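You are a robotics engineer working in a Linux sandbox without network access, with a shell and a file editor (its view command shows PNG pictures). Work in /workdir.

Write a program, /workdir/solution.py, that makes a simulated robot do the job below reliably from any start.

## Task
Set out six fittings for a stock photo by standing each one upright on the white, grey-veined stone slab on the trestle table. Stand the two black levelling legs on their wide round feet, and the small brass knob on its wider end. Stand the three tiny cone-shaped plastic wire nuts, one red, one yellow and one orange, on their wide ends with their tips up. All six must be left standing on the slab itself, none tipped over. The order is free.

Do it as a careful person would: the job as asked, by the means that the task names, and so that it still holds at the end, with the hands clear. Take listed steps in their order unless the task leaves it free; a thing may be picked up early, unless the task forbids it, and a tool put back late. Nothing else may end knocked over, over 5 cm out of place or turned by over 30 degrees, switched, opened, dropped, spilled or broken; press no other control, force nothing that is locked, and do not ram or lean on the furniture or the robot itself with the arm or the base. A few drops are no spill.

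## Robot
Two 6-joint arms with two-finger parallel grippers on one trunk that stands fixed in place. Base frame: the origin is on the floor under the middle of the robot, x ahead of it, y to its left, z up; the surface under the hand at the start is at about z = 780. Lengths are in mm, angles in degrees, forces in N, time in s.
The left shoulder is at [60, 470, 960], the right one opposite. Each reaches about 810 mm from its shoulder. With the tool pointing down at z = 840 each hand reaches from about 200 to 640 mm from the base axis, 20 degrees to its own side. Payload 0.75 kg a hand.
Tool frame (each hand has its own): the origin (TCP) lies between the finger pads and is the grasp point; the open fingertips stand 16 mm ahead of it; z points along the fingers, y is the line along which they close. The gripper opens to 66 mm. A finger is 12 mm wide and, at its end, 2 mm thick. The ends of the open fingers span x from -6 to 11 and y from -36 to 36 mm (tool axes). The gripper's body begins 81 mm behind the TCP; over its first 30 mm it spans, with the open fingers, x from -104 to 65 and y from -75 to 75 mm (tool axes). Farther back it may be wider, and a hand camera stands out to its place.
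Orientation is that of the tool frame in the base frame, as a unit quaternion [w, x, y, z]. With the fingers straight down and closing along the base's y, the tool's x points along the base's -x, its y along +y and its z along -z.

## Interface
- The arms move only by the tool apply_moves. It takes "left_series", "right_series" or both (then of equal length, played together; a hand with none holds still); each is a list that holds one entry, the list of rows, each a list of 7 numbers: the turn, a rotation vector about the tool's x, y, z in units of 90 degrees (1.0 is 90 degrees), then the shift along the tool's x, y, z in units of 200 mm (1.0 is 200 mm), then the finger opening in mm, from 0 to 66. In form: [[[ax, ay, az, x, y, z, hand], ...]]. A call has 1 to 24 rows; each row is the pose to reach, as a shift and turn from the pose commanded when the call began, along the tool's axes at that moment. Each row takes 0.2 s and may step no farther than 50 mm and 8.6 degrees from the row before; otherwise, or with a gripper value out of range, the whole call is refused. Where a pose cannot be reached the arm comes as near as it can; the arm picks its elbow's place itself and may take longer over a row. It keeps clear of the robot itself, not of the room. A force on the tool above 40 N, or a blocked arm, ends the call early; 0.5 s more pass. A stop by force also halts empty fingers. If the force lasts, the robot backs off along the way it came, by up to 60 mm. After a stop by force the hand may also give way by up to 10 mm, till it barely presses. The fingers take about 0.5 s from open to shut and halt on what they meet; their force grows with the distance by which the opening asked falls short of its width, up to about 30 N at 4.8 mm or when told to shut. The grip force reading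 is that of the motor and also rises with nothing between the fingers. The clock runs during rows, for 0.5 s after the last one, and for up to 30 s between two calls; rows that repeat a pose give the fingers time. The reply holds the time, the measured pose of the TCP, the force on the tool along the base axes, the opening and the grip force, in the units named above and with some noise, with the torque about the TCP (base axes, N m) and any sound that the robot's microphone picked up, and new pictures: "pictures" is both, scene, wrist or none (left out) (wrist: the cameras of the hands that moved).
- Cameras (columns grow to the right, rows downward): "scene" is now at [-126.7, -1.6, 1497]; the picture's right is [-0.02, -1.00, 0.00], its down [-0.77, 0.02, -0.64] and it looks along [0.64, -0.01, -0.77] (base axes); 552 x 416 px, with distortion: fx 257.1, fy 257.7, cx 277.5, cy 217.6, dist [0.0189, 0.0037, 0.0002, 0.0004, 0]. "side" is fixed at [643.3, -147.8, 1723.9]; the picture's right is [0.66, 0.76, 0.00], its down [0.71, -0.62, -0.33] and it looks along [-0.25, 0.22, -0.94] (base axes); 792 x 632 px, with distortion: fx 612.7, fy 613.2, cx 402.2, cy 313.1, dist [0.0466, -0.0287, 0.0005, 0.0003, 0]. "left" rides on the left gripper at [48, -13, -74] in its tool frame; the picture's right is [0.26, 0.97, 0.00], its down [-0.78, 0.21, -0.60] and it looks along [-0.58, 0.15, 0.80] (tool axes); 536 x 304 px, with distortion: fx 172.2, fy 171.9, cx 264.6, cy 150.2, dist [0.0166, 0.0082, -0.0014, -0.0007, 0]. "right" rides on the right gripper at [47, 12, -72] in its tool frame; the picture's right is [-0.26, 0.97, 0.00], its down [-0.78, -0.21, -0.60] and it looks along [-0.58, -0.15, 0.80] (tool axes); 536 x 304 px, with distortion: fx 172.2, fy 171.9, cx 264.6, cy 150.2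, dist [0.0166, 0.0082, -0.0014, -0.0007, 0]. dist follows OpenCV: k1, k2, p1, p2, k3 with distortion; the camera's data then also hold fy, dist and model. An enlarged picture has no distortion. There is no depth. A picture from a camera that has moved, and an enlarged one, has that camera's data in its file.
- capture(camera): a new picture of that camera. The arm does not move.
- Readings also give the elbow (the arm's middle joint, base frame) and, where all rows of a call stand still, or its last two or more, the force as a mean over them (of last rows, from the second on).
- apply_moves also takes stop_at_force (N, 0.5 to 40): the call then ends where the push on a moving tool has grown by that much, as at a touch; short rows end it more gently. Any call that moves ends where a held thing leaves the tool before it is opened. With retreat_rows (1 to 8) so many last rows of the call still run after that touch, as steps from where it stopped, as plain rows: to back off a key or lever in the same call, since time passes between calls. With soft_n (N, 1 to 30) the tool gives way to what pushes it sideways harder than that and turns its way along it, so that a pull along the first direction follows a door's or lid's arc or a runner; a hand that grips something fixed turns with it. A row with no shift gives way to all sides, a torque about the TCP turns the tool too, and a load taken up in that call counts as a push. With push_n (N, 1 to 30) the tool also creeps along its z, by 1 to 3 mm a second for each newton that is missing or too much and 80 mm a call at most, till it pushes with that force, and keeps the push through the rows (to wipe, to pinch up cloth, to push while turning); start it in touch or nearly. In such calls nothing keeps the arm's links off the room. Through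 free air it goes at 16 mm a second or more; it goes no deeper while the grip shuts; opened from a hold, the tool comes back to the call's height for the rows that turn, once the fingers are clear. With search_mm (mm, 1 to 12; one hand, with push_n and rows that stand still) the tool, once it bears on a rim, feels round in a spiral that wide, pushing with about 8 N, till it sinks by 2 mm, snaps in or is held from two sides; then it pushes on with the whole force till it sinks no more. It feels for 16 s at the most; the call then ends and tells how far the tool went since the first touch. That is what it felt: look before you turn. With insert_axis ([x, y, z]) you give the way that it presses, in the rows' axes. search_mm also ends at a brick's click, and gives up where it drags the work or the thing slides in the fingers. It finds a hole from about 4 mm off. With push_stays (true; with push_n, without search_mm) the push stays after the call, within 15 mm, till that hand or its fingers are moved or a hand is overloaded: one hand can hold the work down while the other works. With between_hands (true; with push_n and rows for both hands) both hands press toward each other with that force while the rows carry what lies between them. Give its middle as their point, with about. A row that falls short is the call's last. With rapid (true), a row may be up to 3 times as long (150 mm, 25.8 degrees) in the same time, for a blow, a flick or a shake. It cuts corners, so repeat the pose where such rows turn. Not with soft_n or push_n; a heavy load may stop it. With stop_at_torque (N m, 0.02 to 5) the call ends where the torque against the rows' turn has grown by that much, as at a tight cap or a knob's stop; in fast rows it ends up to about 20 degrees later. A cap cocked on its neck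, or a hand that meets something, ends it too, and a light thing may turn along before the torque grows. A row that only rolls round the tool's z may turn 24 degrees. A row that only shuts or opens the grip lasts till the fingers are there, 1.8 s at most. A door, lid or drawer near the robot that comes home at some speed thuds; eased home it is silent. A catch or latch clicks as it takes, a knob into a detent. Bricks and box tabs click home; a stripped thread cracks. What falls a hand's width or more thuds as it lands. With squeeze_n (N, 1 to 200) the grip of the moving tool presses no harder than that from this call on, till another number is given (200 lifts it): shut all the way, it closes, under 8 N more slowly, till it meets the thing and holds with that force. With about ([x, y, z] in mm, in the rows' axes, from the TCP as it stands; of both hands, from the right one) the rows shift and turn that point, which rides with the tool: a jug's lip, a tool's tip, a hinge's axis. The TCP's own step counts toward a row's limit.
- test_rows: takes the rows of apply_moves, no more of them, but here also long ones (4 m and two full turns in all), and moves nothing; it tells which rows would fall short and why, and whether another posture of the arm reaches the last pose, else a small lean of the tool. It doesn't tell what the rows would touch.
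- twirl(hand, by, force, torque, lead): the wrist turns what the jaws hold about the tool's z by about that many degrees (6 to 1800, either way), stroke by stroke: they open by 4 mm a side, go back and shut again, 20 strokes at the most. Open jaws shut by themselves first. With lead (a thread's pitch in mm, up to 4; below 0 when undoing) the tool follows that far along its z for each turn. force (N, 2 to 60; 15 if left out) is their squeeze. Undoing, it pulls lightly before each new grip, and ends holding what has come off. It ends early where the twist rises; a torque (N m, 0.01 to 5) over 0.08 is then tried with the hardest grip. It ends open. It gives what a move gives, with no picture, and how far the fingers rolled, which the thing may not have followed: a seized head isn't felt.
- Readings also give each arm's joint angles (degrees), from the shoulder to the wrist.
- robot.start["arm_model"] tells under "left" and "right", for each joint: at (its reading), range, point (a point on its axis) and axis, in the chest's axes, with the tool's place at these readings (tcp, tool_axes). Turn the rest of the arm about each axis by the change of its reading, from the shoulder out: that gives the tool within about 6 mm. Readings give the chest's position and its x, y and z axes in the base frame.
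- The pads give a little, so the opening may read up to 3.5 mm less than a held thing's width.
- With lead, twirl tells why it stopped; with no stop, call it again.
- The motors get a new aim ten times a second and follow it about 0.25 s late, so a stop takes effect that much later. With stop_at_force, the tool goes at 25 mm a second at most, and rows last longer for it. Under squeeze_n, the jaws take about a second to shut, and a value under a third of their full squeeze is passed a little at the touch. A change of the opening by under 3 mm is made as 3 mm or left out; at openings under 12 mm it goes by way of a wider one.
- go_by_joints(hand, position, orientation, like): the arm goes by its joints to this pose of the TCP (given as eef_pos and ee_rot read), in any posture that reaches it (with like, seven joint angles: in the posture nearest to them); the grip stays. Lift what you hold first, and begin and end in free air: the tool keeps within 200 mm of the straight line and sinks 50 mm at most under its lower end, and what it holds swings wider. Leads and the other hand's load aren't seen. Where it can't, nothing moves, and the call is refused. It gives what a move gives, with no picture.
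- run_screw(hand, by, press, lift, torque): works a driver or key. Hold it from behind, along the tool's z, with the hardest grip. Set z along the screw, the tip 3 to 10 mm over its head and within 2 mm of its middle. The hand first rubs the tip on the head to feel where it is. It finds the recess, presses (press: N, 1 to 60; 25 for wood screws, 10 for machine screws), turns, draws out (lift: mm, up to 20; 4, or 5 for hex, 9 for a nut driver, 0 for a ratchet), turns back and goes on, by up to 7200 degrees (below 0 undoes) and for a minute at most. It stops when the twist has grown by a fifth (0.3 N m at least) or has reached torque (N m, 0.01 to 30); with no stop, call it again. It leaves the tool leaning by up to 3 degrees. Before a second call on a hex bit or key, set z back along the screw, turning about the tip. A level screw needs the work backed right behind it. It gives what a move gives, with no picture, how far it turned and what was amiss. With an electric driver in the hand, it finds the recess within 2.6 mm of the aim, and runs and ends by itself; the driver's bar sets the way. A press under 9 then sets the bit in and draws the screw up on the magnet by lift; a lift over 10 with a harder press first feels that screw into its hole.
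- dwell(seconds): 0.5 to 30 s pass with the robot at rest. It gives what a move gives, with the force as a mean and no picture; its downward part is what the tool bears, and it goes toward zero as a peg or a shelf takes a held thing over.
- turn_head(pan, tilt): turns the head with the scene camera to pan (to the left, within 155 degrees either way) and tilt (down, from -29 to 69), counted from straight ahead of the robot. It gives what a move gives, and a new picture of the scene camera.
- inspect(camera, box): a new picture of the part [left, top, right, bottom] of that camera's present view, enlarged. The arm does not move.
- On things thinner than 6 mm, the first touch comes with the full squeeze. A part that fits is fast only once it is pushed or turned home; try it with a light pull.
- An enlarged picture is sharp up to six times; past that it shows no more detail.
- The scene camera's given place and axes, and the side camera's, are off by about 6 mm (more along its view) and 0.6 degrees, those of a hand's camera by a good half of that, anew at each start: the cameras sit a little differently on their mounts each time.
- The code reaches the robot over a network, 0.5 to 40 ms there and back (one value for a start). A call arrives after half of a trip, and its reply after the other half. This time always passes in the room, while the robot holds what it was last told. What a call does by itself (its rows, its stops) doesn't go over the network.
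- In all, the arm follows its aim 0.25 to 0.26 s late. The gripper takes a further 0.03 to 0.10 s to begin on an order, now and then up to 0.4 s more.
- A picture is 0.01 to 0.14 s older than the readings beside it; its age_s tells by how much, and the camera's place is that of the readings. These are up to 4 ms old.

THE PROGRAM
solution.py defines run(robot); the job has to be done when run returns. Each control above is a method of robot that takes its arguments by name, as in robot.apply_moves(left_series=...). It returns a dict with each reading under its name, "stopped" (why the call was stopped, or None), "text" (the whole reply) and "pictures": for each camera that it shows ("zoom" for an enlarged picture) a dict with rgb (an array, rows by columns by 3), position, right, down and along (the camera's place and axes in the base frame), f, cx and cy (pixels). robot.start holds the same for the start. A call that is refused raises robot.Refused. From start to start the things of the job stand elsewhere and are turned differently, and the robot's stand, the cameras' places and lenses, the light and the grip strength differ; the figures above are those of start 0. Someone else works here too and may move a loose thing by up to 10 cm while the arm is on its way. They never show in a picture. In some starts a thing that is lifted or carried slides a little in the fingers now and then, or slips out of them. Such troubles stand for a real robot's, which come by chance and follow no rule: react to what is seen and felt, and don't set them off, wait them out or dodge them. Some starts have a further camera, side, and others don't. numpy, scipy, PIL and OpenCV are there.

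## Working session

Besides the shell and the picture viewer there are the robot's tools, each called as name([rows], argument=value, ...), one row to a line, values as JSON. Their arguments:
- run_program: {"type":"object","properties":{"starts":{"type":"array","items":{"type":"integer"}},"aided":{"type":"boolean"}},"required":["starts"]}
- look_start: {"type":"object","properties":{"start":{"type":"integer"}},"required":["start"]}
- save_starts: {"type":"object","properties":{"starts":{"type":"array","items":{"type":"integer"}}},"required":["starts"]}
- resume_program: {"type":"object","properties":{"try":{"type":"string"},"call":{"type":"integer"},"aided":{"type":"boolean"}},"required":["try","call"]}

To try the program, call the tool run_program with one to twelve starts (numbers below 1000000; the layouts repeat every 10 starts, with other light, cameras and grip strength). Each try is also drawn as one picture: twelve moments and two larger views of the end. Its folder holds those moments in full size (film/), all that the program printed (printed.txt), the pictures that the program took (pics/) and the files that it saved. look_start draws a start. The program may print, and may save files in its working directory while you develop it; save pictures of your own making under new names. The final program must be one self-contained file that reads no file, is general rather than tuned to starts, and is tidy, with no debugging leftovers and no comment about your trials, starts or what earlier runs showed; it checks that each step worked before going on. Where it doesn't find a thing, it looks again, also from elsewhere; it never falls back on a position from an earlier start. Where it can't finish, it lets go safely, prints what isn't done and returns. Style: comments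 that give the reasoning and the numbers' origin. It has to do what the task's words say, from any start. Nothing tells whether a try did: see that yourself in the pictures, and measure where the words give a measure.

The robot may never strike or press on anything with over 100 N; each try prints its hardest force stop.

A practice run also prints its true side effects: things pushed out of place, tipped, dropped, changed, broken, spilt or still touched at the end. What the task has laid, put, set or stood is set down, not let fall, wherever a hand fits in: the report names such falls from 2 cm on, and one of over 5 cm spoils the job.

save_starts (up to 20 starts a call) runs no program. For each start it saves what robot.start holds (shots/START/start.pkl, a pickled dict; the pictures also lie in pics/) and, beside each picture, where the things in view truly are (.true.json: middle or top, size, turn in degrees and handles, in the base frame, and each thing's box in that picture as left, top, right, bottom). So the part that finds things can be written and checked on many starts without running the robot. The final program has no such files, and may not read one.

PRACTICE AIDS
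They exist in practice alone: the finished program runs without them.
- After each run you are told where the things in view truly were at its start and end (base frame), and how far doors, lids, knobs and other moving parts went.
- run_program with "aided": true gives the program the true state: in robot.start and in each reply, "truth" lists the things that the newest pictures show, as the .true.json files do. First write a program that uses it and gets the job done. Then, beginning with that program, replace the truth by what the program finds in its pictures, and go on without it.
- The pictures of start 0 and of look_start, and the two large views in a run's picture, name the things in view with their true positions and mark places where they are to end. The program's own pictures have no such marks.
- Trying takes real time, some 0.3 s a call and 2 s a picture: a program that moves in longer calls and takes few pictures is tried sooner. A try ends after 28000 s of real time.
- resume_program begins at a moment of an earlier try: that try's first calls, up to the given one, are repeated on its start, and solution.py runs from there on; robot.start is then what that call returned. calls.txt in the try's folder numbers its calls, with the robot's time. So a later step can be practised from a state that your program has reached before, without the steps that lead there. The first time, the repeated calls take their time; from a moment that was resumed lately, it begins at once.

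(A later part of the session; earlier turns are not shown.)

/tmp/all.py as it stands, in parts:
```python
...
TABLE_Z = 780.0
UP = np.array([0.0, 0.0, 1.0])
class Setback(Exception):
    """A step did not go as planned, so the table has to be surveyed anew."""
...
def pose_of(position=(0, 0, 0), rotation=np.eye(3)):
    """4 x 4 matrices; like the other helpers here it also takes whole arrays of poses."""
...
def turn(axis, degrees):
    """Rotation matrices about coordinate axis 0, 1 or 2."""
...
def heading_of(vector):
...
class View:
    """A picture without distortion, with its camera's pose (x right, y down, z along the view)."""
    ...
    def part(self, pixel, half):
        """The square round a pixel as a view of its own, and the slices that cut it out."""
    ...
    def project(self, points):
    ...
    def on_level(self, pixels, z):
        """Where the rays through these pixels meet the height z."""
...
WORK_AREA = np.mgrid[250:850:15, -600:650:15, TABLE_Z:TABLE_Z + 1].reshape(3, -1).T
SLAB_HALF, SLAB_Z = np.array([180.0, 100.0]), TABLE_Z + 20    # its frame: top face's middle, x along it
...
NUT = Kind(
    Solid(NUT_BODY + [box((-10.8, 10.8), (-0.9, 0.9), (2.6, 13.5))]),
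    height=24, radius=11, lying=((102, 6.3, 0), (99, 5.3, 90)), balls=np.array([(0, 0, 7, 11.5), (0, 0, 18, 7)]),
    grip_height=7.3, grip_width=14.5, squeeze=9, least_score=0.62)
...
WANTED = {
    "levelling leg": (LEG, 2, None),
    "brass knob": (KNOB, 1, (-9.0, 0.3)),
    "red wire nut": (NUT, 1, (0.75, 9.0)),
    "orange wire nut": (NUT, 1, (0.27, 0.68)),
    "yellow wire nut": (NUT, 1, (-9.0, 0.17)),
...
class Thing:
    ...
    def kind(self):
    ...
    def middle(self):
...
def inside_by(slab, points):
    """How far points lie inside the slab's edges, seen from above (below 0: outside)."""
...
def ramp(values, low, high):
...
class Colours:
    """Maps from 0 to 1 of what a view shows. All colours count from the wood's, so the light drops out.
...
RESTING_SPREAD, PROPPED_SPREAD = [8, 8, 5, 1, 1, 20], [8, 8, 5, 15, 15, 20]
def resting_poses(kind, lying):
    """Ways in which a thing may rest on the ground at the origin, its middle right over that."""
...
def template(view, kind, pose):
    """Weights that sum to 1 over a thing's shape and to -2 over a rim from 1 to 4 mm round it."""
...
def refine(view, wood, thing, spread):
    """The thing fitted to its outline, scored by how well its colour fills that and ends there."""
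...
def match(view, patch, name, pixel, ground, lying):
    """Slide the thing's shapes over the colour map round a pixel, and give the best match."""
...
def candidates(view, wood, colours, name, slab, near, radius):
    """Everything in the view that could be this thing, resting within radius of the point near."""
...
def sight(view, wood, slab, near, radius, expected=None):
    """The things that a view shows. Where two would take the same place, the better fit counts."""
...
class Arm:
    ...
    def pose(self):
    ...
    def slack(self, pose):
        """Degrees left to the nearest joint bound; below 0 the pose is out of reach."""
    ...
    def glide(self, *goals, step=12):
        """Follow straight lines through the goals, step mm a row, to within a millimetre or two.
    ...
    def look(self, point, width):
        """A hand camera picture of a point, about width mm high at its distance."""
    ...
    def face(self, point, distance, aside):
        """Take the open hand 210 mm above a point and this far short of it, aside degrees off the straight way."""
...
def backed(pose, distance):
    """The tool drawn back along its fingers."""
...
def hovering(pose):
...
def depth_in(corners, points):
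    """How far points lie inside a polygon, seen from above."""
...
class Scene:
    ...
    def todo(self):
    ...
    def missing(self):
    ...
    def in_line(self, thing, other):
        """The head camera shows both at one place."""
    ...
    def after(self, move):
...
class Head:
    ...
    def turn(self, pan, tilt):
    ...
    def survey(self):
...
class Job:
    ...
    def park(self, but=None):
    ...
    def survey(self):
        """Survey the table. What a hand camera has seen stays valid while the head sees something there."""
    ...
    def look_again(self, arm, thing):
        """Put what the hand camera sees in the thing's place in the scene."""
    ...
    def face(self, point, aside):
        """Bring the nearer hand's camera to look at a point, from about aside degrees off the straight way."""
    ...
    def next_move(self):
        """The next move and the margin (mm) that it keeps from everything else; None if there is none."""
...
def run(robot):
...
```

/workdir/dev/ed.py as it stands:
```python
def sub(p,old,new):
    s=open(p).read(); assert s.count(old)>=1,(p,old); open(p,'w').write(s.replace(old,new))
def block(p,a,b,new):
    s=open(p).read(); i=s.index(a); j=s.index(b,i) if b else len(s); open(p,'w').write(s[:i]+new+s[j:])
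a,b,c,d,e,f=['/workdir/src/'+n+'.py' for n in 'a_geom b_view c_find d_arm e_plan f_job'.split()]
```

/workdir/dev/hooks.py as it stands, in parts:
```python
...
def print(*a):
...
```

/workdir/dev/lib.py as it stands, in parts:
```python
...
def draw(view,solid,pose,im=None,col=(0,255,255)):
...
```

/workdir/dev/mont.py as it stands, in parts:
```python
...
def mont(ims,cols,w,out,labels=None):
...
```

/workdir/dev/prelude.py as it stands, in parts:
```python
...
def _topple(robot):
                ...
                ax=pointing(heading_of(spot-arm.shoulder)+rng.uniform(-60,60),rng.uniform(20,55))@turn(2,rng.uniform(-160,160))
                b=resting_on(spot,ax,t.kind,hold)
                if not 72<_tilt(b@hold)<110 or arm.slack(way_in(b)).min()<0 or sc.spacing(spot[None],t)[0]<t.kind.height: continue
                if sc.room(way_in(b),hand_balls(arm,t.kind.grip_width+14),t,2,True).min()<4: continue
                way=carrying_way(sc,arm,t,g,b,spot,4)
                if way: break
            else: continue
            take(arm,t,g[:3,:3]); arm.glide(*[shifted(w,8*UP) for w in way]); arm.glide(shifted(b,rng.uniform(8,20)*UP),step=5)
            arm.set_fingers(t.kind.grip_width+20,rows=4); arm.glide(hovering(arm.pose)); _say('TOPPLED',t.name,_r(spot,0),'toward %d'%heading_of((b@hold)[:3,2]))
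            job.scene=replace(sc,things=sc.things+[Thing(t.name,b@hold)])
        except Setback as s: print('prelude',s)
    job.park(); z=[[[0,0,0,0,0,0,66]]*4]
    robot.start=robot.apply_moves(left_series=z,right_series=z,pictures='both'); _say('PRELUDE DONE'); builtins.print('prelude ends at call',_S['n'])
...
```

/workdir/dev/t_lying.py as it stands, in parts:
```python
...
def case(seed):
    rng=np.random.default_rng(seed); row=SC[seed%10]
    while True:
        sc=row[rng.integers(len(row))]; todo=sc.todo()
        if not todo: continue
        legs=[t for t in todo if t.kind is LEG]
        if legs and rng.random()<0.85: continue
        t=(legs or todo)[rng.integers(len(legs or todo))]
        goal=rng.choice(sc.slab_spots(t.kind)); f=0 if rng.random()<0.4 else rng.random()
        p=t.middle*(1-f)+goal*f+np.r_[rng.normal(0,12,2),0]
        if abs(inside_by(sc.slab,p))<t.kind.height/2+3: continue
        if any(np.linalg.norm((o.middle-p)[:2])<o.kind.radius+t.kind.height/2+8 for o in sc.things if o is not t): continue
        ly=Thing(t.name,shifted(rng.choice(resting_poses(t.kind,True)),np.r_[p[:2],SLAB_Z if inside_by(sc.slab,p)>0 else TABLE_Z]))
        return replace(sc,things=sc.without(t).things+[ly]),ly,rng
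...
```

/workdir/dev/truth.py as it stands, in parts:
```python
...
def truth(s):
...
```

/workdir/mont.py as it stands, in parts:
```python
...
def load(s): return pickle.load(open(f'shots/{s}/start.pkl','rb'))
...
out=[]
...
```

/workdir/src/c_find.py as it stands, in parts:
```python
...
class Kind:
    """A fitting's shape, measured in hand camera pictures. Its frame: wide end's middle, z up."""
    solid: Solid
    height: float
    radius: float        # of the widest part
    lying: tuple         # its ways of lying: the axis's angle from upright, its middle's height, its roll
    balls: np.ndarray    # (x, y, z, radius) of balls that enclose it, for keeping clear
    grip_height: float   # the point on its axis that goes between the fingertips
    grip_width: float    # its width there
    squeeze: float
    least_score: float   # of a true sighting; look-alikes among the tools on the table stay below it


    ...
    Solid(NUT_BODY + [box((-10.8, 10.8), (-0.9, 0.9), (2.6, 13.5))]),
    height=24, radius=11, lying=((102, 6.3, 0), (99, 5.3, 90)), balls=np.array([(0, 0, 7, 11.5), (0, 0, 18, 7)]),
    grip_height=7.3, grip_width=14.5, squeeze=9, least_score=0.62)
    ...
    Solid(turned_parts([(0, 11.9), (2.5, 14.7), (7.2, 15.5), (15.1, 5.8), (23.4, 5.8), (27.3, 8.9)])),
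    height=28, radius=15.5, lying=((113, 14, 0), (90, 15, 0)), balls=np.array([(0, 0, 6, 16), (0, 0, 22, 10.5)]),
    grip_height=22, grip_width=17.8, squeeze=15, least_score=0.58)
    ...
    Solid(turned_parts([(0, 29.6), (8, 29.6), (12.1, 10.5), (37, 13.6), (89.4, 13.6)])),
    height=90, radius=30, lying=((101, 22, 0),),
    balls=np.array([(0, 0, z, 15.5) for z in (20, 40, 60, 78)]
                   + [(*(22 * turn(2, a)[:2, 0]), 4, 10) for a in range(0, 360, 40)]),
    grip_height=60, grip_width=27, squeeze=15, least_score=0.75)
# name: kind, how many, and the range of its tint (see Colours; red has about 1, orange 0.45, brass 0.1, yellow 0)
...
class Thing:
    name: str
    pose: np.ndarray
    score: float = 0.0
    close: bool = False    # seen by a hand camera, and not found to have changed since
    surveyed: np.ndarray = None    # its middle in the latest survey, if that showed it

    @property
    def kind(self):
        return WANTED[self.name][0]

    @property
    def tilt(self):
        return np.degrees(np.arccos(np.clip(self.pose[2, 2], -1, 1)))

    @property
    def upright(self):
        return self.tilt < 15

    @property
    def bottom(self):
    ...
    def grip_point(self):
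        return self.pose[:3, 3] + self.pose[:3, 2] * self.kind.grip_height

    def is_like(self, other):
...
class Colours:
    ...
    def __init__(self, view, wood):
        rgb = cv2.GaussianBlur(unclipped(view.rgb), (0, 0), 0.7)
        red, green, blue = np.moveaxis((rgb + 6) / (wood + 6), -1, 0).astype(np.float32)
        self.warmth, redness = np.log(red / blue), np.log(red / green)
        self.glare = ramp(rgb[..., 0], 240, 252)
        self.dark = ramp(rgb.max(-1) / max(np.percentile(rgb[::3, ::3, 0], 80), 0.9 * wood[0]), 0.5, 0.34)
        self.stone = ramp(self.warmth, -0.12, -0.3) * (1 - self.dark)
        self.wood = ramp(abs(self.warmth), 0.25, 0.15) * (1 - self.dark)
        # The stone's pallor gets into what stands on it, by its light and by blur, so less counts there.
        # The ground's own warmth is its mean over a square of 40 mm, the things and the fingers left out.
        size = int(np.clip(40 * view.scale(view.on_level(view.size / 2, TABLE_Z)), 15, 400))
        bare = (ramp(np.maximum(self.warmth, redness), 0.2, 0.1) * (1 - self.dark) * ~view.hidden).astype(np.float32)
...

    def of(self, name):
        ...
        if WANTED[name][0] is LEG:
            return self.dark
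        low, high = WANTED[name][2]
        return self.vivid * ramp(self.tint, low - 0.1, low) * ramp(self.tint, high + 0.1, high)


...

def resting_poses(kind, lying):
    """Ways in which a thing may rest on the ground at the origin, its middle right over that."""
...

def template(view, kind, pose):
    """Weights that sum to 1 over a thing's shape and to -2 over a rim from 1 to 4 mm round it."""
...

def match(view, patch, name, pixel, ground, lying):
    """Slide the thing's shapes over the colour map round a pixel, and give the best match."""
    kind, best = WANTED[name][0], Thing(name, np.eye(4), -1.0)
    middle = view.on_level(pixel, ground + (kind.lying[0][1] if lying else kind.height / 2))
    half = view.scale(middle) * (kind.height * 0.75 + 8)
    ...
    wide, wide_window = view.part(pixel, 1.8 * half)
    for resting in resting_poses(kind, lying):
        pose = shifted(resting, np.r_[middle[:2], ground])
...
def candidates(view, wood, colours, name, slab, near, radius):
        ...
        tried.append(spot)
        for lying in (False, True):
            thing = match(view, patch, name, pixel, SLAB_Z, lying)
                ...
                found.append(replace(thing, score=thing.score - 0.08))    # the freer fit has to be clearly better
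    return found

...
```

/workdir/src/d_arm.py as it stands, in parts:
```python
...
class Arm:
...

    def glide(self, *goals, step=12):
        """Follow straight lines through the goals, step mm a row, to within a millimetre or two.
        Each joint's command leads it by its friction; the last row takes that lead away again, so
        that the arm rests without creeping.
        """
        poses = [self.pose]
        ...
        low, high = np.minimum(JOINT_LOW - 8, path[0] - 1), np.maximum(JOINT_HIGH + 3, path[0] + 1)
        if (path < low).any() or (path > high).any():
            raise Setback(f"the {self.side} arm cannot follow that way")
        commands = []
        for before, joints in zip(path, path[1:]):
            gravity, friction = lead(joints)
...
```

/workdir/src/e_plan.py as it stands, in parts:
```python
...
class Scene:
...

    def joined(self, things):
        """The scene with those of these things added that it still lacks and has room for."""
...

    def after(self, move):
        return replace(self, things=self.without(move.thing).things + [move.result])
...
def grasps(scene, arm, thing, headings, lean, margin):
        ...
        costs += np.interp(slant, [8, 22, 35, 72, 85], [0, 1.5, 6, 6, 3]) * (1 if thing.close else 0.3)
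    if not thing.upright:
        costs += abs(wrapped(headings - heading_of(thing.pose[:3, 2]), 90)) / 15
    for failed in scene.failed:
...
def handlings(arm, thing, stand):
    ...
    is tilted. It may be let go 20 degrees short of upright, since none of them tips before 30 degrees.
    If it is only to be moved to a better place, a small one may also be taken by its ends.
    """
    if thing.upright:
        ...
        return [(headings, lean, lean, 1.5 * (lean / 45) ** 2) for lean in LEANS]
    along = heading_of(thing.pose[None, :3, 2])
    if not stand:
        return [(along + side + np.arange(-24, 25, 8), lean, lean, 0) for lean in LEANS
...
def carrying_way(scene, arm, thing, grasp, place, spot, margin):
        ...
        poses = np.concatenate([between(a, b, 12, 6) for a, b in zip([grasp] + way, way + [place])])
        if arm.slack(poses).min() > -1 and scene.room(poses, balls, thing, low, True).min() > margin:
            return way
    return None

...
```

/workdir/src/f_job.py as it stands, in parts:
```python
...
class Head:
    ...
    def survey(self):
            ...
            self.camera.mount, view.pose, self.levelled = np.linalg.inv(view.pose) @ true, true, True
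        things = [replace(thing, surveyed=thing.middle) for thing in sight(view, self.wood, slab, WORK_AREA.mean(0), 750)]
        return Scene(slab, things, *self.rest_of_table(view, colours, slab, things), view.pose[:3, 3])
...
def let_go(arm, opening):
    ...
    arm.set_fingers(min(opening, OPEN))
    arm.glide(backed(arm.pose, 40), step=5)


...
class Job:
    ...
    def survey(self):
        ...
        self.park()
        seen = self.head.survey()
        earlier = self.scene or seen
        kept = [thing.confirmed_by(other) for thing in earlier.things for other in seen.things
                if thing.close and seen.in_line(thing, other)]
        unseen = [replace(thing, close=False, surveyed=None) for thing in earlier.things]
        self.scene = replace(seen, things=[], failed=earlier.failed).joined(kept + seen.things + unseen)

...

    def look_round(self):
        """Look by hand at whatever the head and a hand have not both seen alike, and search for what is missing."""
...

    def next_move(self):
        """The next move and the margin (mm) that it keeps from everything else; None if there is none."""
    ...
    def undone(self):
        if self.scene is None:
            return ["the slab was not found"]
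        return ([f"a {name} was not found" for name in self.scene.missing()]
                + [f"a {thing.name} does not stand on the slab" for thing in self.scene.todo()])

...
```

View /tmp/m.png

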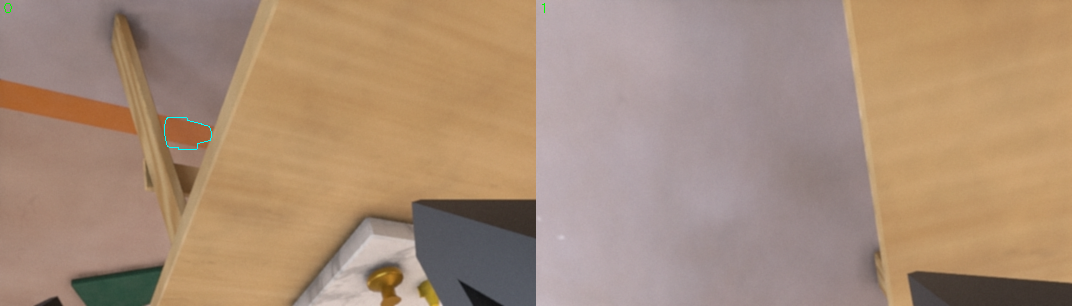

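```bash
cd /workdir && cp -r src /tmp/src_019 && PYTHONPATH=dev python3 - <<'E'
from ed import *
sub(c,"    lying: tuple         # its ways of lying: the axis's angle from upright, its middle's height, its roll\n",
      "    rests: tuple         # its ways of resting: the axis's angle from upright, its middle's height, its roll\n")
sub(c,"height=24, radius=11, lying=((102, 6.3, 0), (99, 5.3, 90)), balls=np.array([(0, 0, 7, 11.5), (0, 0, 18, 7)]),",
      "height=24, radius=11, rests=((0, 12, 0), (102, 6.3, 0), (99, 5.3, 90)),\n    balls=np.array([(0, 0, 7, 11.5), (0, 0, 18, 7)]),")
sub(c,"height=28, radius=15.5, lying=((113, 14, 0), (90, 15, 0)), balls=np.array([(0, 0, 6, 16), (0, 0, 22, 10.5)]),",
      "height=28, radius=15.5, rests=((0, 14, 0), (113, 14, 0), (90, 15, 0), (180, 14, 0)),\n    balls=np.array([(0, 0, 6, 16), (0, 0, 22, 10.5)]),")
sub(c,"height=90, radius=30, lying=((101, 22, 0),),","height=90, radius=30, rests=((0, 45, 0), (101, 22, 0), (27, 53, 0)),    # the last with its foot propped on the slab")
sub(c,"""    @property
    def bottom(self):""","""    @property
    def upside_down(self):
        return self.tilt > 150

    @property
    def bottom(self):""")
sub(c,"""        return self.pose[:3, 3] + self.pose[:3, 2] * self.kind.grip_height
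""","""        # Only the knob can rest upside down, and then the fingers meet its wide rim first.
        return self.pose[:3, 3] + self.pose[:3, 2] * (4 if self.upside_down else self.kind.grip_height)
""")
sub(c,"""        self.dark = ramp(rgb.max(-1) / max(np.percentile(rgb[::3, ::3, 0], 80), 0.9 * wood[0]), 0.5, 0.34)
""","""        brightness = rgb.max(-1) / max(np.percentile(rgb[::3, ::3, 0], 80), 0.9 * wood[0])
        self.dark = ramp(brightness, 0.5, 0.34)
        # A deep shadow may be as dark as a leg's lit top, but it keeps the wood's warmth.
        self.black = self.dark * np.maximum(ramp(brightness, 0.28, 0.2), ramp(self.warmth, -0.15, -0.3))
""")
sub(c,"""            return self.dark
""","""            return self.black
""")
block(c,"def resting_poses(","def template(",'''def resting_poses(kind, rest):
    """The poses in which a thing rests in this way on the ground at the origin, its middle right over that."""
    tilt, height, roll = rest
    # Stood on an end, only a nut looks different as it turns, and its wings come round again after half a turn.
    headings = np.arange(0, 360 if tilt % 180 else 180 if kind is NUT else 1, 20)
    return pose_of(height * UP, turn(2, headings) @ turn(1, tilt) @ turn(2, roll)) @ pose_of(-kind.height / 2 * UP)


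''')
sub(c,"def match(view, patch, name, pixel, ground, lying):","def match(view, patch, name, pixel, ground, rest):")
sub(c,"    middle = view.on_level(pixel, ground + (kind.lying[0][1] if lying else kind.height / 2))","    middle = view.on_level(pixel, ground + rest[1])")
sub(c,"    for resting in resting_poses(kind, lying):","    for resting in resting_poses(kind, rest):")
block(c,"        for lying in (False, True):","    return found",'''        for rest in kind.rests:
            thing = match(view, patch, name, pixel, SLAB_Z, rest)
            if inside_by(slab, thing.middle) < 0:
                thing = match(view, patch, name, pixel, TABLE_Z, rest)
            at_edge, propped = abs(inside_by(slab, thing.middle)) < 0.7 * kind.height, 0 < rest[0] < 90
            if thing.score > 0.2 and not propped:
                thing = refine(view, wood, thing, RESTING_SPREAD)
                found.append(thing)
            if at_edge and 0.2 < thing.score and (thing.score < 0.85 or propped):
                for _ in range(4):
                    thing = refine(view, wood, thing, PROPPED_SPREAD)
                found.append(replace(thing, score=thing.score - 0.08))    # the freer fit has to be clearly better
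''')
E
cd dev && python3 t_edge.py
```

```text
019_start110 inside 14.877244411659987
   [503.73 201.74 844.6 ] tilt 0 0.90 bottom 800
   [522.35 208.15 821.17] tilt 101 0.59 bottom 799
   [524.03 208.68 820.24] tilt 99 0.52 bottom 797
   [499.05 200.23 835.87] tilt 14 0.56 bottom 785
   [504.36 201.93 844.  ] tilt 0 0.90 bottom 799
   [514.27 205.65 820.69] tilt 101 0.59 bottom 799
   [516.6  206.46 819.88] tilt 99 0.52 bottom 797
   [498.7  200.1  836.05] tilt 14 0.56 bottom 785
   [504.04 201.83 844.31] tilt 0 0.90 bottom 799
   [514.71 205.78 820.29] tilt 101 0.59 bottom 798
   [517.53 206.73 819.51] tilt 99 0.53 bottom 796
   [498.7  200.1  836.05] tilt 14 0.56 bottom 785
019_start112 inside -50.05014052025871
   [539.75 255.6  824.49] tilt 0 0.22 bottom 779
   [539.67 255.8  825.41] tilt 2 0.13 bottom 780
   [552.59 276.48 801.64] tilt 101 0.59 bottom 780
   [557.13 279.37 799.1 ] tilt 93 0.69 bottom 772
   [526.68 267.84 830.42] tilt 22 0.77 bottom 778
   [539.42 255.49 824.72] tilt 0 0.22 bottom 780
   [539.41 255.62 825.68] tilt 2 0.13 bottom 780
   [548.04 273.84 801.5 ] tilt 101 0.61 bottom 779
   [554.76 279.85 800.12] tilt 94 0.69 bottom 773
   [526.74 267.86 830.36] tilt 22 0.77 bottom 778
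   [539.81 255.68 824.37] tilt 0 0.22 bottom 779
   [539.77 255.77 825.3 ] tilt 1 0.13 bottom 780
   [548.56 274.1  801.01] tilt 101 0.62 bottom 779
   [555.21 280.01 799.59] tilt 94 0.68 bottom 773
   [526.74 267.86 830.36] tilt 22 0.77 bottom 778
019_start118 inside -32.99057263839671
   [539.2  -38.19 824.65] tilt 0 0.22 bottom 780
   [533.25 -36.43 822.86] tilt 13 0.33 bottom 772
   [557.81 -25.99 801.45] tilt 101 0.58 bottom 779
   [552.67 -28.99 798.65] tilt 110 0.66 bottom 771
   [516.46 -29.76 832.57] tilt 26 0.76 bottom 779
   [538.48 -38.18 824.83] tilt 0 0.23 bottom 780
   [532.73 -36.22 823.07] tilt 14 0.35 bottom 772
   [556.34 -26.35 801.86] tilt 101 0.64 bottom 780
   [552.6  -28.91 798.83] tilt 110 0.66 bottom 771
   [516.46 -29.76 832.57] tilt 26 0.76 bottom 779
```

View /tmp/m.png

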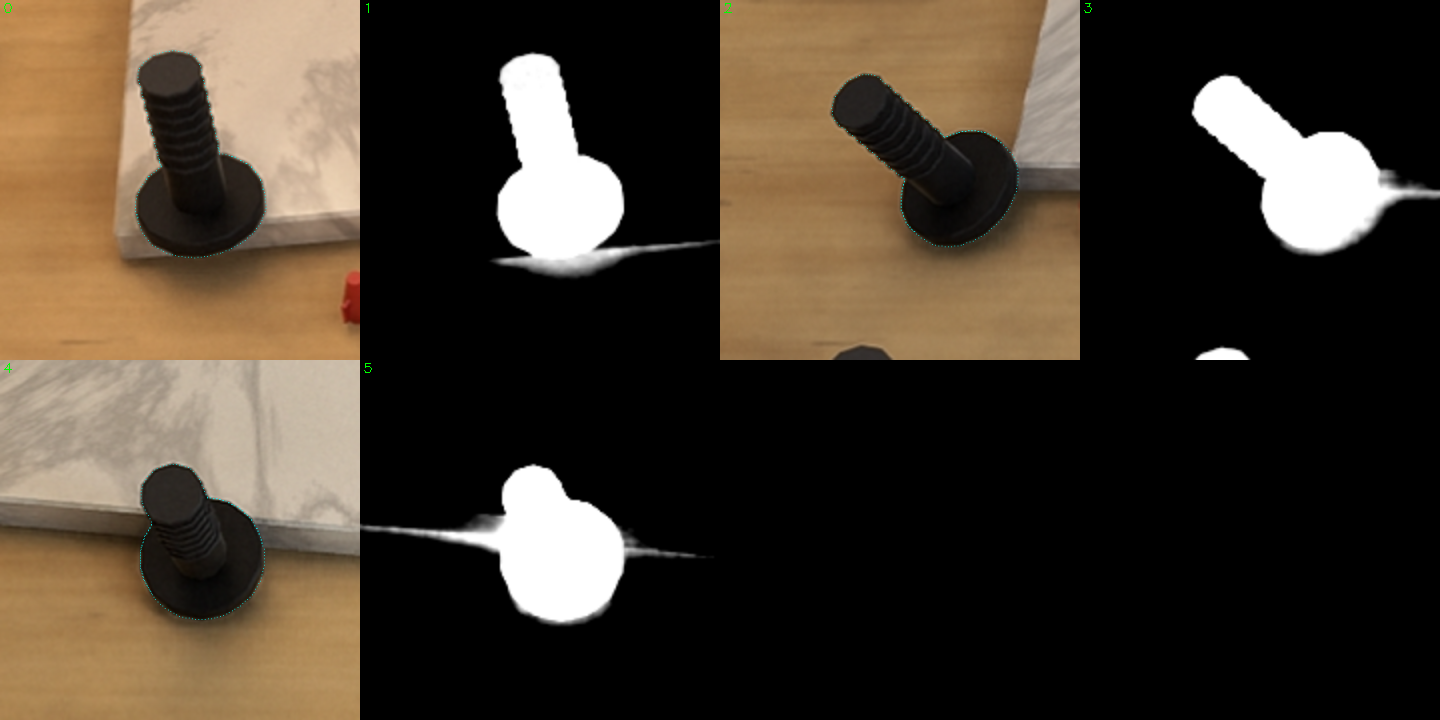

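```bash
cd /workdir/dev && cat > t_all.py <<'E'
"""re-run the finder on logged surveys; compare with what was logged, list false candidates"""
from lib import *
from multiprocessing import Pool
def job(run):
    L=[e for e in pickle.load(open(run+'/log.pkl','rb')) if e['k']=='mosaic' and 'slab' in e]; out=[]; lo={}; hi={}; T0=time.time()
    L=L[2::int(sys.argv[1])][:9]
    for e in L:
        v=View(*e['view']); col=Colours(v,e['wood']); old=[Thing(n,p,s) for _,n,p,s in e['fits']]
        new=sight(v,e['wood'],e['slab'],WORK_AREA.mean(0),750)
        for t in new:
            m=[o for o in old if o.name==t.name and np.linalg.norm(o.middle-t.middle)<5 and abs(o.tilt-t.tilt)<20]
            if not m: out.append('  n%d NEW %s %s tilt %d %.2f'%(e['n'],t.name[:3],t.middle.round(),t.tilt,t.score))
            else: lo[t.name[:3]]=min(lo.get(t.name[:3],9),round(t.score,2))
        for o in old:
            if not [t for t in new if o.name==t.name and np.linalg.norm(o.middle-t.middle)<5 and abs(o.tilt-t.tilt)<20]: out.append('  n%d LOST %s %s tilt %d %.2f'%(e['n'],o.name[:3],o.middle.round(),o.tilt,o.score))
        if e is L[0]:
            for name in WANTED:
                for t in candidates(v,e['wood'],col,name,e['slab'],WORK_AREA.mean(0),750):
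                    if all(np.linalg.norm(v.project(t.middle)-v.project(o.middle))>1.3*max(o.kind.radius,t.kind.radius) for o in new): hi[name[:3]]=max(hi.get(name[:3],0),round(t.score,2))
    return '\n'.join(['%s %.1fs true>=%s false<=%s'%(run[-12:],(time.time()-T0)/len(L),lo,hi)]+out[:8])
if __name__=='__main__':
    with Pool(2) as P:
        for r in P.imap(job,sorted(sum((glob.glob(f'/workdir/runs/{a}*') for a in sys.argv[2:]),[]))): print(r)
E
OMP_NUM_THREADS=1 python3 t_all.py 2 018 019
```

```text
018_start100 11.0s true>={'ora': 0.91, 'yel': 0.95, 'red': 0.88, 'bra': 0.86, 'lev': 0.9} false<={'lev': 0.32, 'bra': 0.43, 'red': 0.48, 'ora': 0.35, 'yel': 0.61}
018_start101 12.5s true>={'ora': 0.91, 'red': 0.93, 'lev': 0.93, 'bra': 0.87, 'yel': 0.85} false<={'lev': 0.33, 'bra': 0.55, 'red': 0.47, 'ora': 0.45, 'yel': 0.49}
018_start102 8.3s true>={'red': 0.9, 'ora': 0.91, 'lev': 0.88, 'yel': 0.84, 'bra': 0.82} false<={'lev': 0.32, 'bra': 0.33, 'red': 0.53, 'ora': 0.38}
018_start103 9.4s true>={'ora': 0.92, 'lev': 0.91, 'yel': 0.85, 'red': 0.91, 'bra': 0.8} false<={'lev': 0.29, 'bra': 0.36, 'red': 0.52, 'ora': 0.18}
018_start104 11.6s true>={'ora': 0.96, 'yel': 0.84, 'bra': 0.89, 'lev': 0.87, 'red': 0.92} false<={'lev': 0.31, 'bra': 0.68, 'red': 0.56, 'ora': 0.53, 'yel': 0.56}
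018_start105 11.9s true>={'ora': 0.91, 'yel': 0.84, 'red': 0.91, 'lev': 0.88, 'bra': 0.88} false<={'lev': 0.32, 'bra': 0.26, 'red': 0.52, 'ora': 0.38}
018_start106 11.4s true>={'ora': 0.89, 'red': 0.86, 'yel': 0.81, 'lev': 0.89, 'bra': 0.79} false<={'lev': 0.3, 'bra': 0.3, 'red': 0.55, 'ora': 0.27}
018_start107 12.3s true>={'ora': 0.92, 'yel': 0.84, 'red': 0.88, 'lev': 0.9, 'bra': 0.85} false<={'lev': 0.3, 'bra': 0.26, 'red': 0.51, 'ora': 0.7, 'yel': 0.44}
018_start108 11.9s true>={'ora': 0.89, 'yel': 0.82, 'lev': 0.89, 'red': 0.88, 'bra': 0.81} false<={'lev': 0.27, 'bra': 0.52, 'red': 0.5, 'ora': 0.38, 'yel': 0.57}
  n127 NEW yel [ 594. -171.  806.] tilt 101 0.89
  n127 LOST yel [ 588. -170.  812.] tilt 0 0.82
018_start109 11.5s true>={'ora': 0.91, 'yel': 0.83, 'bra': 0.82, 'lev': 0.9, 'red': 0.87} false<={'lev': 0.3, 'bra': 0.38, 'red': 0.5, 'ora': 0.39}
019_start110 10.4s true>={'ora': 0.92, 'yel': 0.85, 'red': 0.89, 'lev': 0.88, 'bra': 0.86} false<={'lev': 0.35, 'bra': 0.29, 'red': 0.53, 'ora': 0.3, 'yel': 0.27}
  n90 NEW lev [504. 202. 845.] tilt 0 0.90
  n139 NEW lev [504. 202. 844.] tilt 0 0.90
  n177 NEW lev [504. 202. 845.] tilt 0 0.90
  n224 NEW lev [504. 202. 844.] tilt 0 0.90
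  n300 NEW lev [504. 202. 844.] tilt 0 0.90
  n300 NEW bra [ 561. -141.  794.] tilt 179 0.87
  n300 LOST bra [ 560. -139.  795.] tilt 90 0.81
  n335 NEW lev [504. 202. 844.] tilt 0 0.90
019_start112 8.2s true>={'red': 0.88, 'yel': 0.77, 'lev': 0.9, 'bra': 0.85, 'ora': 0.88} false<={'lev': 0.3, 'bra': 0.27, 'red': 0.54, 'ora': 0.38}
  n133 NEW lev [527. 268. 830.] tilt 22 0.78
  n191 NEW lev [527. 268. 830.] tilt 22 0.78
  n245 NEW lev [527. 268. 830.] tilt 22 0.78
  n309 NEW lev [527. 268. 830.] tilt 22 0.78
  n512 NEW lev [527. 268. 830.] tilt 22 0.79
  n590 NEW lev [527. 268. 830.] tilt 22 0.79
  n785 NEW lev [527. 268. 830.] tilt 22 0.78
019_start116 10.0s true>={'ora': 0.91, 'red': 0.9, 'lev': 0.89, 'yel': 0.82, 'bra': 0.79} false<={'lev': 0.3, 'bra': 0.24, 'red': 0.52, 'ora': 0.27}
019_start118 11.9s true>={'ora': 0.9, 'yel': 0.82, 'red': 0.88, 'lev': 0.9, 'bra': 0.81} false<={'lev': 0.27, 'bra': 0.54, 'red': 0.44, 'ora': 0.45, 'yel': 0.59}
  n90 NEW lev [516. -30. 833.] tilt 25 0.76
  n158 NEW lev [516. -30. 833.] tilt 25 0.78
  n203 NEW lev [516. -30. 833.] tilt 25 0.77
  n276 NEW lev [516. -30. 833.] tilt 25 0.79
  n347 NEW lev [516. -30. 833.] tilt 25 0.79
  n437 NEW lev [516. -30. 833.] tilt 25 0.79
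```

```bash
cd /workdir/dev && cat > t_prof.py <<'E'
from lib import *
import cProfile,pstats
ims=[]
for run,name in (('018_start104','brass knob'),('018_start107','orange wire nut'),('018_start100','yellow wire nut'),('018_start101','brass knob')):
    e=[e for e in pickle.load(open(f'/workdir/runs/{run}/log.pkl','rb')) if e['k']=='mosaic' and 'slab' in e][2]
    v=View(*e['view']); col=Colours(v,e['wood'])
    if not ims:
        pr=cProfile.Profile(); pr.enable(); new=sight(v,e['wood'],e['slab'],WORK_AREA.mean(0),750); pr.disable()
        pstats.Stats(pr).sort_stats('cumtime').print_stats(12)
    old=[Thing(n,p,s) for _,n,p,s in e['fits']]
    F=[t for t in candidates(v,e['wood'],col,name,e['slab'],WORK_AREA.mean(0),750) if all(np.linalg.norm(v.project(t.middle)-v.project(o.middle))>1.3*max(o.kind.radius,t.kind.radius) for o in old)]
    t=max(F,key=lambda t:t.score); print(run,t.name,t.middle,t.tilt,t.score)
    w,_=v.part(v.project(t.middle),90); z=2
    w=View(cv2.resize(w.rgb,None,fx=z,fy=z,interpolation=cv2.INTER_CUBIC),w.pose,w.focal*z,(w.centre+.5)*z-.5); ims.append(draw(w,t.kind.solid,t.pose))
mont(ims,4,300,'/tmp/m.png')
E
python3 t_prof.py | cut -c1-140 | grep -v "^$"
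```

```text
         1502487 function calls (1498987 primitive calls) in 9.455 seconds
   Ordered by: cumulative time
   List reduced from 219 to 12 due to restriction <12>
   ncalls  tottime  percall  cumtime  percall filename:lineno(function)
        1    0.000    0.000    9.455    9.455 /tmp/all.py:558(sight)
    231/3    0.001    0.000    9.384    3.128 {built-in method builtins.sorted}
       97    0.000    0.000    9.383    0.097 /tmp/all.py:566(<genexpr>)
        5    0.016    0.003    9.383    1.877 /tmp/all.py:528(candidates)
      527    0.061    0.000    7.955    0.015 /tmp/all.py:511(match)
     6987    5.895    0.001    5.895    0.001 {matchTemplate}
     7101    0.261    0.000    1.642    0.000 /tmp/all.py:471(template)
      114    0.006    0.000    1.280    0.011 /tmp/all.py:480(refine)
      114    0.065    0.001    1.085    0.010 /tmp/all.py:228(fit_outline)
     7101    0.136    0.000    0.746    0.000 /tmp/all.py:197(mask)
    14202    0.051    0.000    0.485    0.000 /tmp/all.py:369(grown)
    14207    0.381    0.000    0.381    0.000 {dilate}
018_start104 brass knob [243.75 631.04 795.51] 89.99462752172613 0.6756398677825928
018_start107 orange wire nut [237.93 627.37 792.21] 0.011754262983928308 0.7018055319786072
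018_start100 yellow wire nut [477.97 627.85 785.51] 99.0144192250377 0.6145601868629456
018_start101 brass knob [409.87 709.89 793.91] 113.01157724223734 0.5505242347717285
```

View /tmp/m.png

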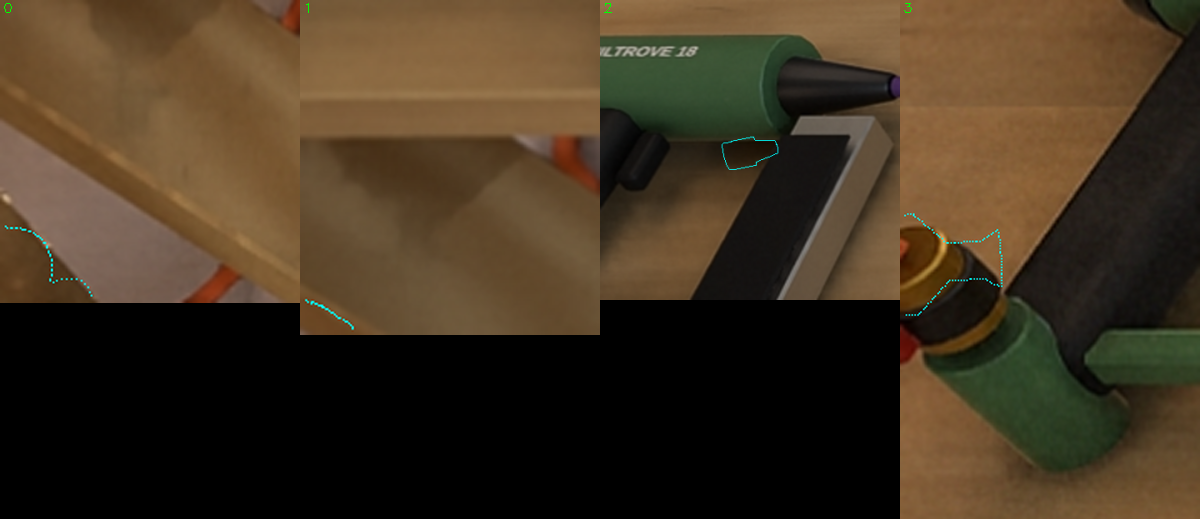

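```bash
cd /workdir && PYTHONPATH=dev python3 - <<'E'
from truth import truth
import numpy as np
P=np.array([c for s in range(10) for k,c,y in truth(s) if k!='slab']); print(P.min(0),P.max(0),np.linalg.norm(P[:,:2]-[542,22],axis=1).max())
from ed import *
block(c,"        for rest in kind.rests:","    return found",'''        for rest in kind.rests:
            # The spot lies within the thing's length of its middle, and the slab's height moves it by 30 mm at most.
            thing = match(view, patch, name, pixel, SLAB_Z, rest) if inside_by(slab, spot) > -kind.height - 30 else None
            if thing is None or inside_by(slab, thing.middle) < 0:
                thing = match(view, patch, name, pixel, TABLE_Z, rest)
            if thing.score < 0.2:
                continue
            propped = 0 < rest[0] < 90
            if not propped:
                thing = refine(view, wood, thing, RESTING_SPREAD)
                found.append(thing)
            if (propped or thing.score < 0.85) and abs(inside_by(slab, thing.middle)) < 0.7 * kind.height:
                for _ in range(4):
                    thing = refine(view, wood, thing, PROPPED_SPREAD)
                found.append(replace(thing, score=thing.score - 0.08))    # the freer fit has to be clearly better
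''')
sub(c,"squeeze=15, least_score=0.75)","squeeze=15, least_score=0.62)")
sub(f,"WORK_AREA.mean(0), 750)]","WORK_AREA.mean(0), 580)]")

# planning
sub(e,"""    if not thing.upright:
        costs += abs(""","""    if not thing.upright and not thing.upside_down:
        costs += abs(""")
sub(e,"""    If it is only to be moved to a better place, a small one may also be taken by its ends.
""","""    If it is only to be moved to a better place, a small one may also be taken by its ends. No lean
    is enough for half a turn, so the knob, when upside down, is first laid on its side (113 degrees).
""")
sub(e,"""    along = heading_of(thing.pose[None, :3, 2])
""","""    if thing.upside_down:
        return [] if stand else [(np.arange(0, 360, 10), lean, lean - np.sign(lean) * 67, 0) for lean in (-36, -22, 31, 45)]
    along = heading_of(thing.pose[None, :3, 2])
""")
sub(e,"""        if arm.slack(poses).min() > -1 and scene.room(poses, balls, thing, low, True).min() > margin:
            return way
""","""        if arm.slack(poses).min() > -1:
            # It may start nearer to a neighbour than the margin, as long as that gap then grows.
            room = scene.room(poses, balls, thing, low, True)
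            if (room > np.minimum(margin, np.maximum.accumulate(room) - 1)).all():
                return way
""")

# arm
sub(d,"def glide(self, *goals, step=12):","def glide(self, *goals, step=12, bend=False):")
sub(d,"""        that the arm rests without creeping.
""","""        that the arm rests without creeping. With bend, the way gives where a joint meets its bound.
""")
sub(d,"""        if (path < low).any() or (path > high).any():
            raise Setback(f"the {self.side} arm cannot follow that way")
        commands = []
""","""        if not bend and ((path < low).any() or (path > high).any()):
            raise Setback(f"the {self.side} arm cannot follow that way")
        path, commands = np.clip(path, low, high), []
""")
sub(f,"    arm.glide(backed(arm.pose, 40), step=5)\n","    arm.glide(backed(arm.pose, 40), step=5, bend=True)\n")
sub(f,"arm.glide(hovering(arm.pose))","arm.glide(hovering(arm.pose), bend=True)")

# job
sub(f,"""        seen = self.head.survey()
""","""        try:
            seen = self.head.survey()
        except Setback:
            self.head.turn(self.random.uniform(-15, 15), self.random.uniform(42, 54))    # for another view next time
            raise
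""")
block(f,"    def look_round(self):","    def next_move(",'''    def make_sure(self, thing):
        """Look at a thing from two sides: from one, a lying thing may look upright, or the floor like a thing."""
        try:
            thing = self.look_again(self.face(thing.middle, -22), thing)
            self.look_again(self.face(thing.middle, 22), thing)
        except Setback as setback:
            print(setback)

    def look_round(self):
        """Look by hand at whatever the head and a hand have not both seen alike, and search for what is missing."""
        for thing in [thing for thing in self.scene.things if not thing.close or thing.surveyed is None]:
            self.make_sure(thing)
        points = np.mgrid[350:801:150, -525:526:150, TABLE_Z:TABLE_Z + 1].reshape(3, -1).T
        for point in sorted(points, key=lambda point: -depth_in(self.scene.table, point[None])[0]):
            if self.scene.missing():
                arm = self.face(point, 0)
                for thing in sight(arm.look(point, 190), arm.wood, self.scene.slab, point, 130):
                    if self.scene.lacks(thing):
                        self.make_sure(thing)
        self.park()

''')
block(e,"    def joined(self, things):","    def after(",'''    def lacks(self, thing):
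        return thing.name in self.missing() and not any(self.in_line(thing, other) for other in self.things)

    def joined(self, things):
        """The scene with those of these things added that it still lacks."""
        scene = self
        for thing in things:
            if scene.lacks(thing):
                scene = replace(scene, things=scene.things + [thing])
        return scene

''')
sub(f,"""        return ([f"a {name} was not found" for name in self.scene.missing()]
                + [f"a {thing.name} does not stand on the slab" for thing in self.scene.todo()])""",
"""        return ([f"{name} not found" for name in self.scene.missing()]
                + [f"{thing.name} not standing on the slab" for thing in self.scene.todo()])""")
sub(f,'["the slab was not found"]','["slab not found"]')
E
cd dev; sed -i 's/WORK_AREA.mean(0),750/WORK_AREA.mean(0),580/g' t_all.py; sed -i 's/rng.choice(resting_poses(t.kind,True))/rng.choice(resting_poses(t.kind,t.kind.rests[1 if t.kind is LEG else rng.integers(1,len(t.kind.rests))]))/' t_lying.py;  OMP_NUM_THREADS=1 python3 t_all.py 3 018 019 | cut -c1-200
```

```text
[ 311. -375.  792.] [645. 485. 825.] 506.759311705271
018_start100 4.5s true>={'ora': 0.91, 'yel': 0.95, 'red': 0.89, 'bra': 0.86, 'lev': 0.9} false<={'lev': 0.32, 'bra': 0.43, 'ora': 0.35}
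018_start101 5.1s true>={'ora': 0.91, 'red': 0.93, 'lev': 0.93, 'bra': 0.87, 'yel': 0.86} false<={'lev': 0.33, 'bra': 0.3, 'red': 0.47, 'ora': 0.3}
018_start102 2.5s true>={'red': 0.91, 'ora': 0.91, 'lev': 0.9, 'yel': 0.9, 'bra': 0.82} false<={'bra': 0.33, 'ora': 0.38}
018_start103 3.1s true>={'ora': 0.92, 'lev': 0.91, 'yel': 0.86, 'red': 0.91, 'bra': 0.8} false<={'lev': 0.29, 'bra': 0.36, 'ora': 0.18}
018_start104 4.1s true>={'ora': 0.96, 'yel': 0.84, 'bra': 0.88, 'lev': 0.87, 'red': 0.93} false<={'ora': 0.35}
018_start105 3.8s true>={'ora': 0.92, 'yel': 0.84, 'red': 0.91, 'lev': 0.88, 'bra': 0.88} false<={'bra': 0.26, 'ora': 0.38}
018_start106 3.4s true>={'ora': 0.89, 'red': 0.87, 'yel': 0.81, 'lev': 0.9, 'bra': 0.79} false<={'bra': 0.3, 'ora': 0.27}
018_start107 4.0s true>={'ora': 0.92, 'yel': 0.84, 'red': 0.88, 'lev': 0.9, 'bra': 0.85} false<={'lev': 0.23, 'ora': 0.23}
018_start108 5.3s true>={'ora': 0.89, 'yel': 0.83, 'lev': 0.89, 'red': 0.88, 'bra': 0.81} false<={'lev': 0.27, 'bra': 0.49, 'red': 0.5, 'ora': 0.35}
  n172 NEW yel [ 594. -171.  806.] tilt 101 0.90
  n172 LOST yel [ 588. -170.  812.] tilt 0 0.82
018_start109 4.5s true>={'ora': 0.91, 'yel': 0.83, 'bra': 0.82, 'lev': 0.9, 'red': 0.87} false<={'bra': 0.38, 'ora': 0.39}
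019_start110 4.5s true>={'ora': 0.92, 'yel': 0.85, 'red': 0.88, 'lev': 0.88, 'bra': 0.86} false<={'lev': 0.35, 'bra': 0.25, 'ora': 0.28, 'yel': 0.27}
  n115 NEW lev [504. 202. 844.] tilt 0 0.90
  n177 NEW lev [504. 202. 845.] tilt 0 0.90
  n273 NEW lev [504. 202. 845.] tilt 0 0.90
  n335 NEW lev [504. 202. 844.] tilt 0 0.90
  n335 NEW bra [ 562. -131.  794.] tilt 179 0.85
  n335 LOST bra [ 566. -133.  794.] tilt 113 0.83
  n391 NEW lev [504. 202. 844.] tilt 0 0.90
  n391 NEW bra [ 561. -126.  794.] tilt 179 0.90
019_start112 3.2s true>={'red': 0.88, 'yel': 0.77, 'lev': 0.9, 'bra': 0.86, 'ora': 0.88} false<={'bra': 0.27, 'ora': 0.38}
  n104 NEW lev [527. 268. 830.] tilt 22 0.77
  n191 NEW lev [527. 268. 830.] tilt 22 0.78
  n284 NEW lev [527. 268. 830.] tilt 22 0.78
  n512 NEW lev [527. 268. 830.] tilt 22 0.79
  n688 NEW lev [527. 268. 830.] tilt 22 0.79
  n895 NEW lev [527. 268. 830.] tilt 22 0.79
  n1148 NEW lev [527. 268. 830.] tilt 22 0.79
019_start116 3.9s true>={'ora': 0.91, 'red': 0.9, 'lev': 0.89, 'yel': 0.82, 'bra': 0.79} false<={'bra': 0.24, 'ora': 0.2}
019_start118 6.1s true>={'ora': 0.9, 'yel': 0.82, 'red': 0.88, 'lev': 0.8, 'bra': 0.81} false<={'lev': 0.27, 'bra': 0.35, 'red': 0.44, 'ora': 0.45, 'yel': 0.59}
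  n119 NEW lev [516. -30. 833.] tilt 25 0.76
  n203 NEW lev [516. -30. 833.] tilt 25 0.77
  n304 NEW lev [516. -30. 833.] tilt 25 0.79
  n437 NEW lev [516. -30. 833.] tilt 25 0.79
```

```bash
cd /workdir && sed -i 's/WORK_AREA.mean(0), 580)/WORK_AREA.mean(0), 625)/' src/f_job.py && cd dev && sed -i 's/,580/,625/g' t_all.py && cat > t_again.py <<'E'
"""re-run sight on logged 'again' hand views"""
from lib import *
from multiprocessing import Pool
def job(run):
    L=[e for e in pickle.load(open(run+'/log.pkl','rb')) if e['k'] in('mosaic','look') and 'view' in e]; out=[]; slab=None; n=0; lo=9
    for e in L:
        if 'slab' in e: slab=e['slab']
        for tag,name,pose,score in e['fits']:
            if tag!='again': continue
            v=View(*e['view']); old=Thing(name,pose,score); n+=1
            T=sight(v,e['wood'],slab,old.middle,old.kind.height/2+50,old)
            t=min(T,key=lambda t:np.linalg.norm(t.middle-old.middle),default=None)
            if t is None or t.name!=name or abs(t.tilt-old.tilt)>8 or np.linalg.norm(t.middle-old.middle)>6 or t.score<0.8:
                out.append('  n%d %s tilt %d %.2f -> %s'%(e['n'],name[:3],old.tilt,score,t and '%s %s tilt %d %.2f'%(t.name[:3],(t.middle-old.middle).round(),t.tilt,t.score)))
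    return '\n'.join(['%s %d'%(run[-12:],n)]+out)
if __name__=='__main__':
    with Pool(2) as P:
        for r in P.imap(job,sorted(sum((glob.glob(f'/workdir/runs/{a}*') for a in sys.argv[1:]),[]))): print(r)
E
OMP_NUM_THREADS=1 python3 t_again.py 018 019
```

```text
018_start100 14
018_start101 13
018_start102 16
018_start103 14
  n265 bra tilt 0 0.74 -> bra [0. 0. 0.] tilt 0 0.74
018_start104 14
018_start105 12
018_start106 15
018_start107 14
018_start108 16
  n43 lev tilt 0 0.75 -> lev [ 0.  0. -0.] tilt 0 0.73
018_start109 14
019_start110 31
  n180 bra tilt 89 0.85 -> bra [ 7. -3. -7.] tilt 179 0.91
  n183 bra tilt 113 0.80 -> bra [-4. -2. -3.] tilt 179 0.94
  n276 bra tilt 113 0.68 -> bra [-1. -7. -3.] tilt 179 0.88
  n279 bra tilt 90 0.90 -> bra [ 1.  4. -3.] tilt 179 0.94
  n303 bra tilt 113 0.78 -> bra [-2. -5. -5.] tilt 179 0.88
  n306 bra tilt 90 0.89 -> bra [ 0.  1. -1.] tilt 179 0.95
  n326 bra tilt 113 0.69 -> bra [-3. -8. -1.] tilt 179 0.90
  n351 bra tilt 112 0.58 -> bra [ -2. -12.   4.] tilt 179 0.94
  n363 bra tilt 113 0.66 -> bra [-2. -7. -2.] tilt 179 0.83
  n366 bra tilt 89 0.88 -> bra [ 0.  3. -3.] tilt 179 0.94
  n394 bra tilt 113 0.77 -> bra [ 3. -4. -5.] tilt 179 0.89
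  n419 bra tilt 109 0.84 -> bra [-0. 13. -7.] tilt 179 0.86
  n422 bra tilt 124 0.74 -> bra [ 1. -8.  0.] tilt 179 0.95
  n453 bra tilt 112 0.85 -> bra [-0.  2. -2.] tilt 179 0.94
  n456 bra tilt 113 0.76 -> bra [-0. -7. -2.] tilt 179 0.95
  n487 bra tilt 112 0.84 -> bra [-1.  4. -2.] tilt 179 0.94
  n490 bra tilt 113 0.91 -> bra [ 0. -3.  2.] tilt 179 0.94
  n520 bra tilt 120 0.68 -> bra [-1. -5. -3.] tilt 179 0.90
  n539 lev tilt 0 0.80 -> lev [ 0. -0. -0.] tilt 0 0.79
019_start112 17
019_start116 26
019_start118 23
  n40 lev tilt 0 0.75 -> lev [-0. -0.  0.] tilt 0 0.73
```

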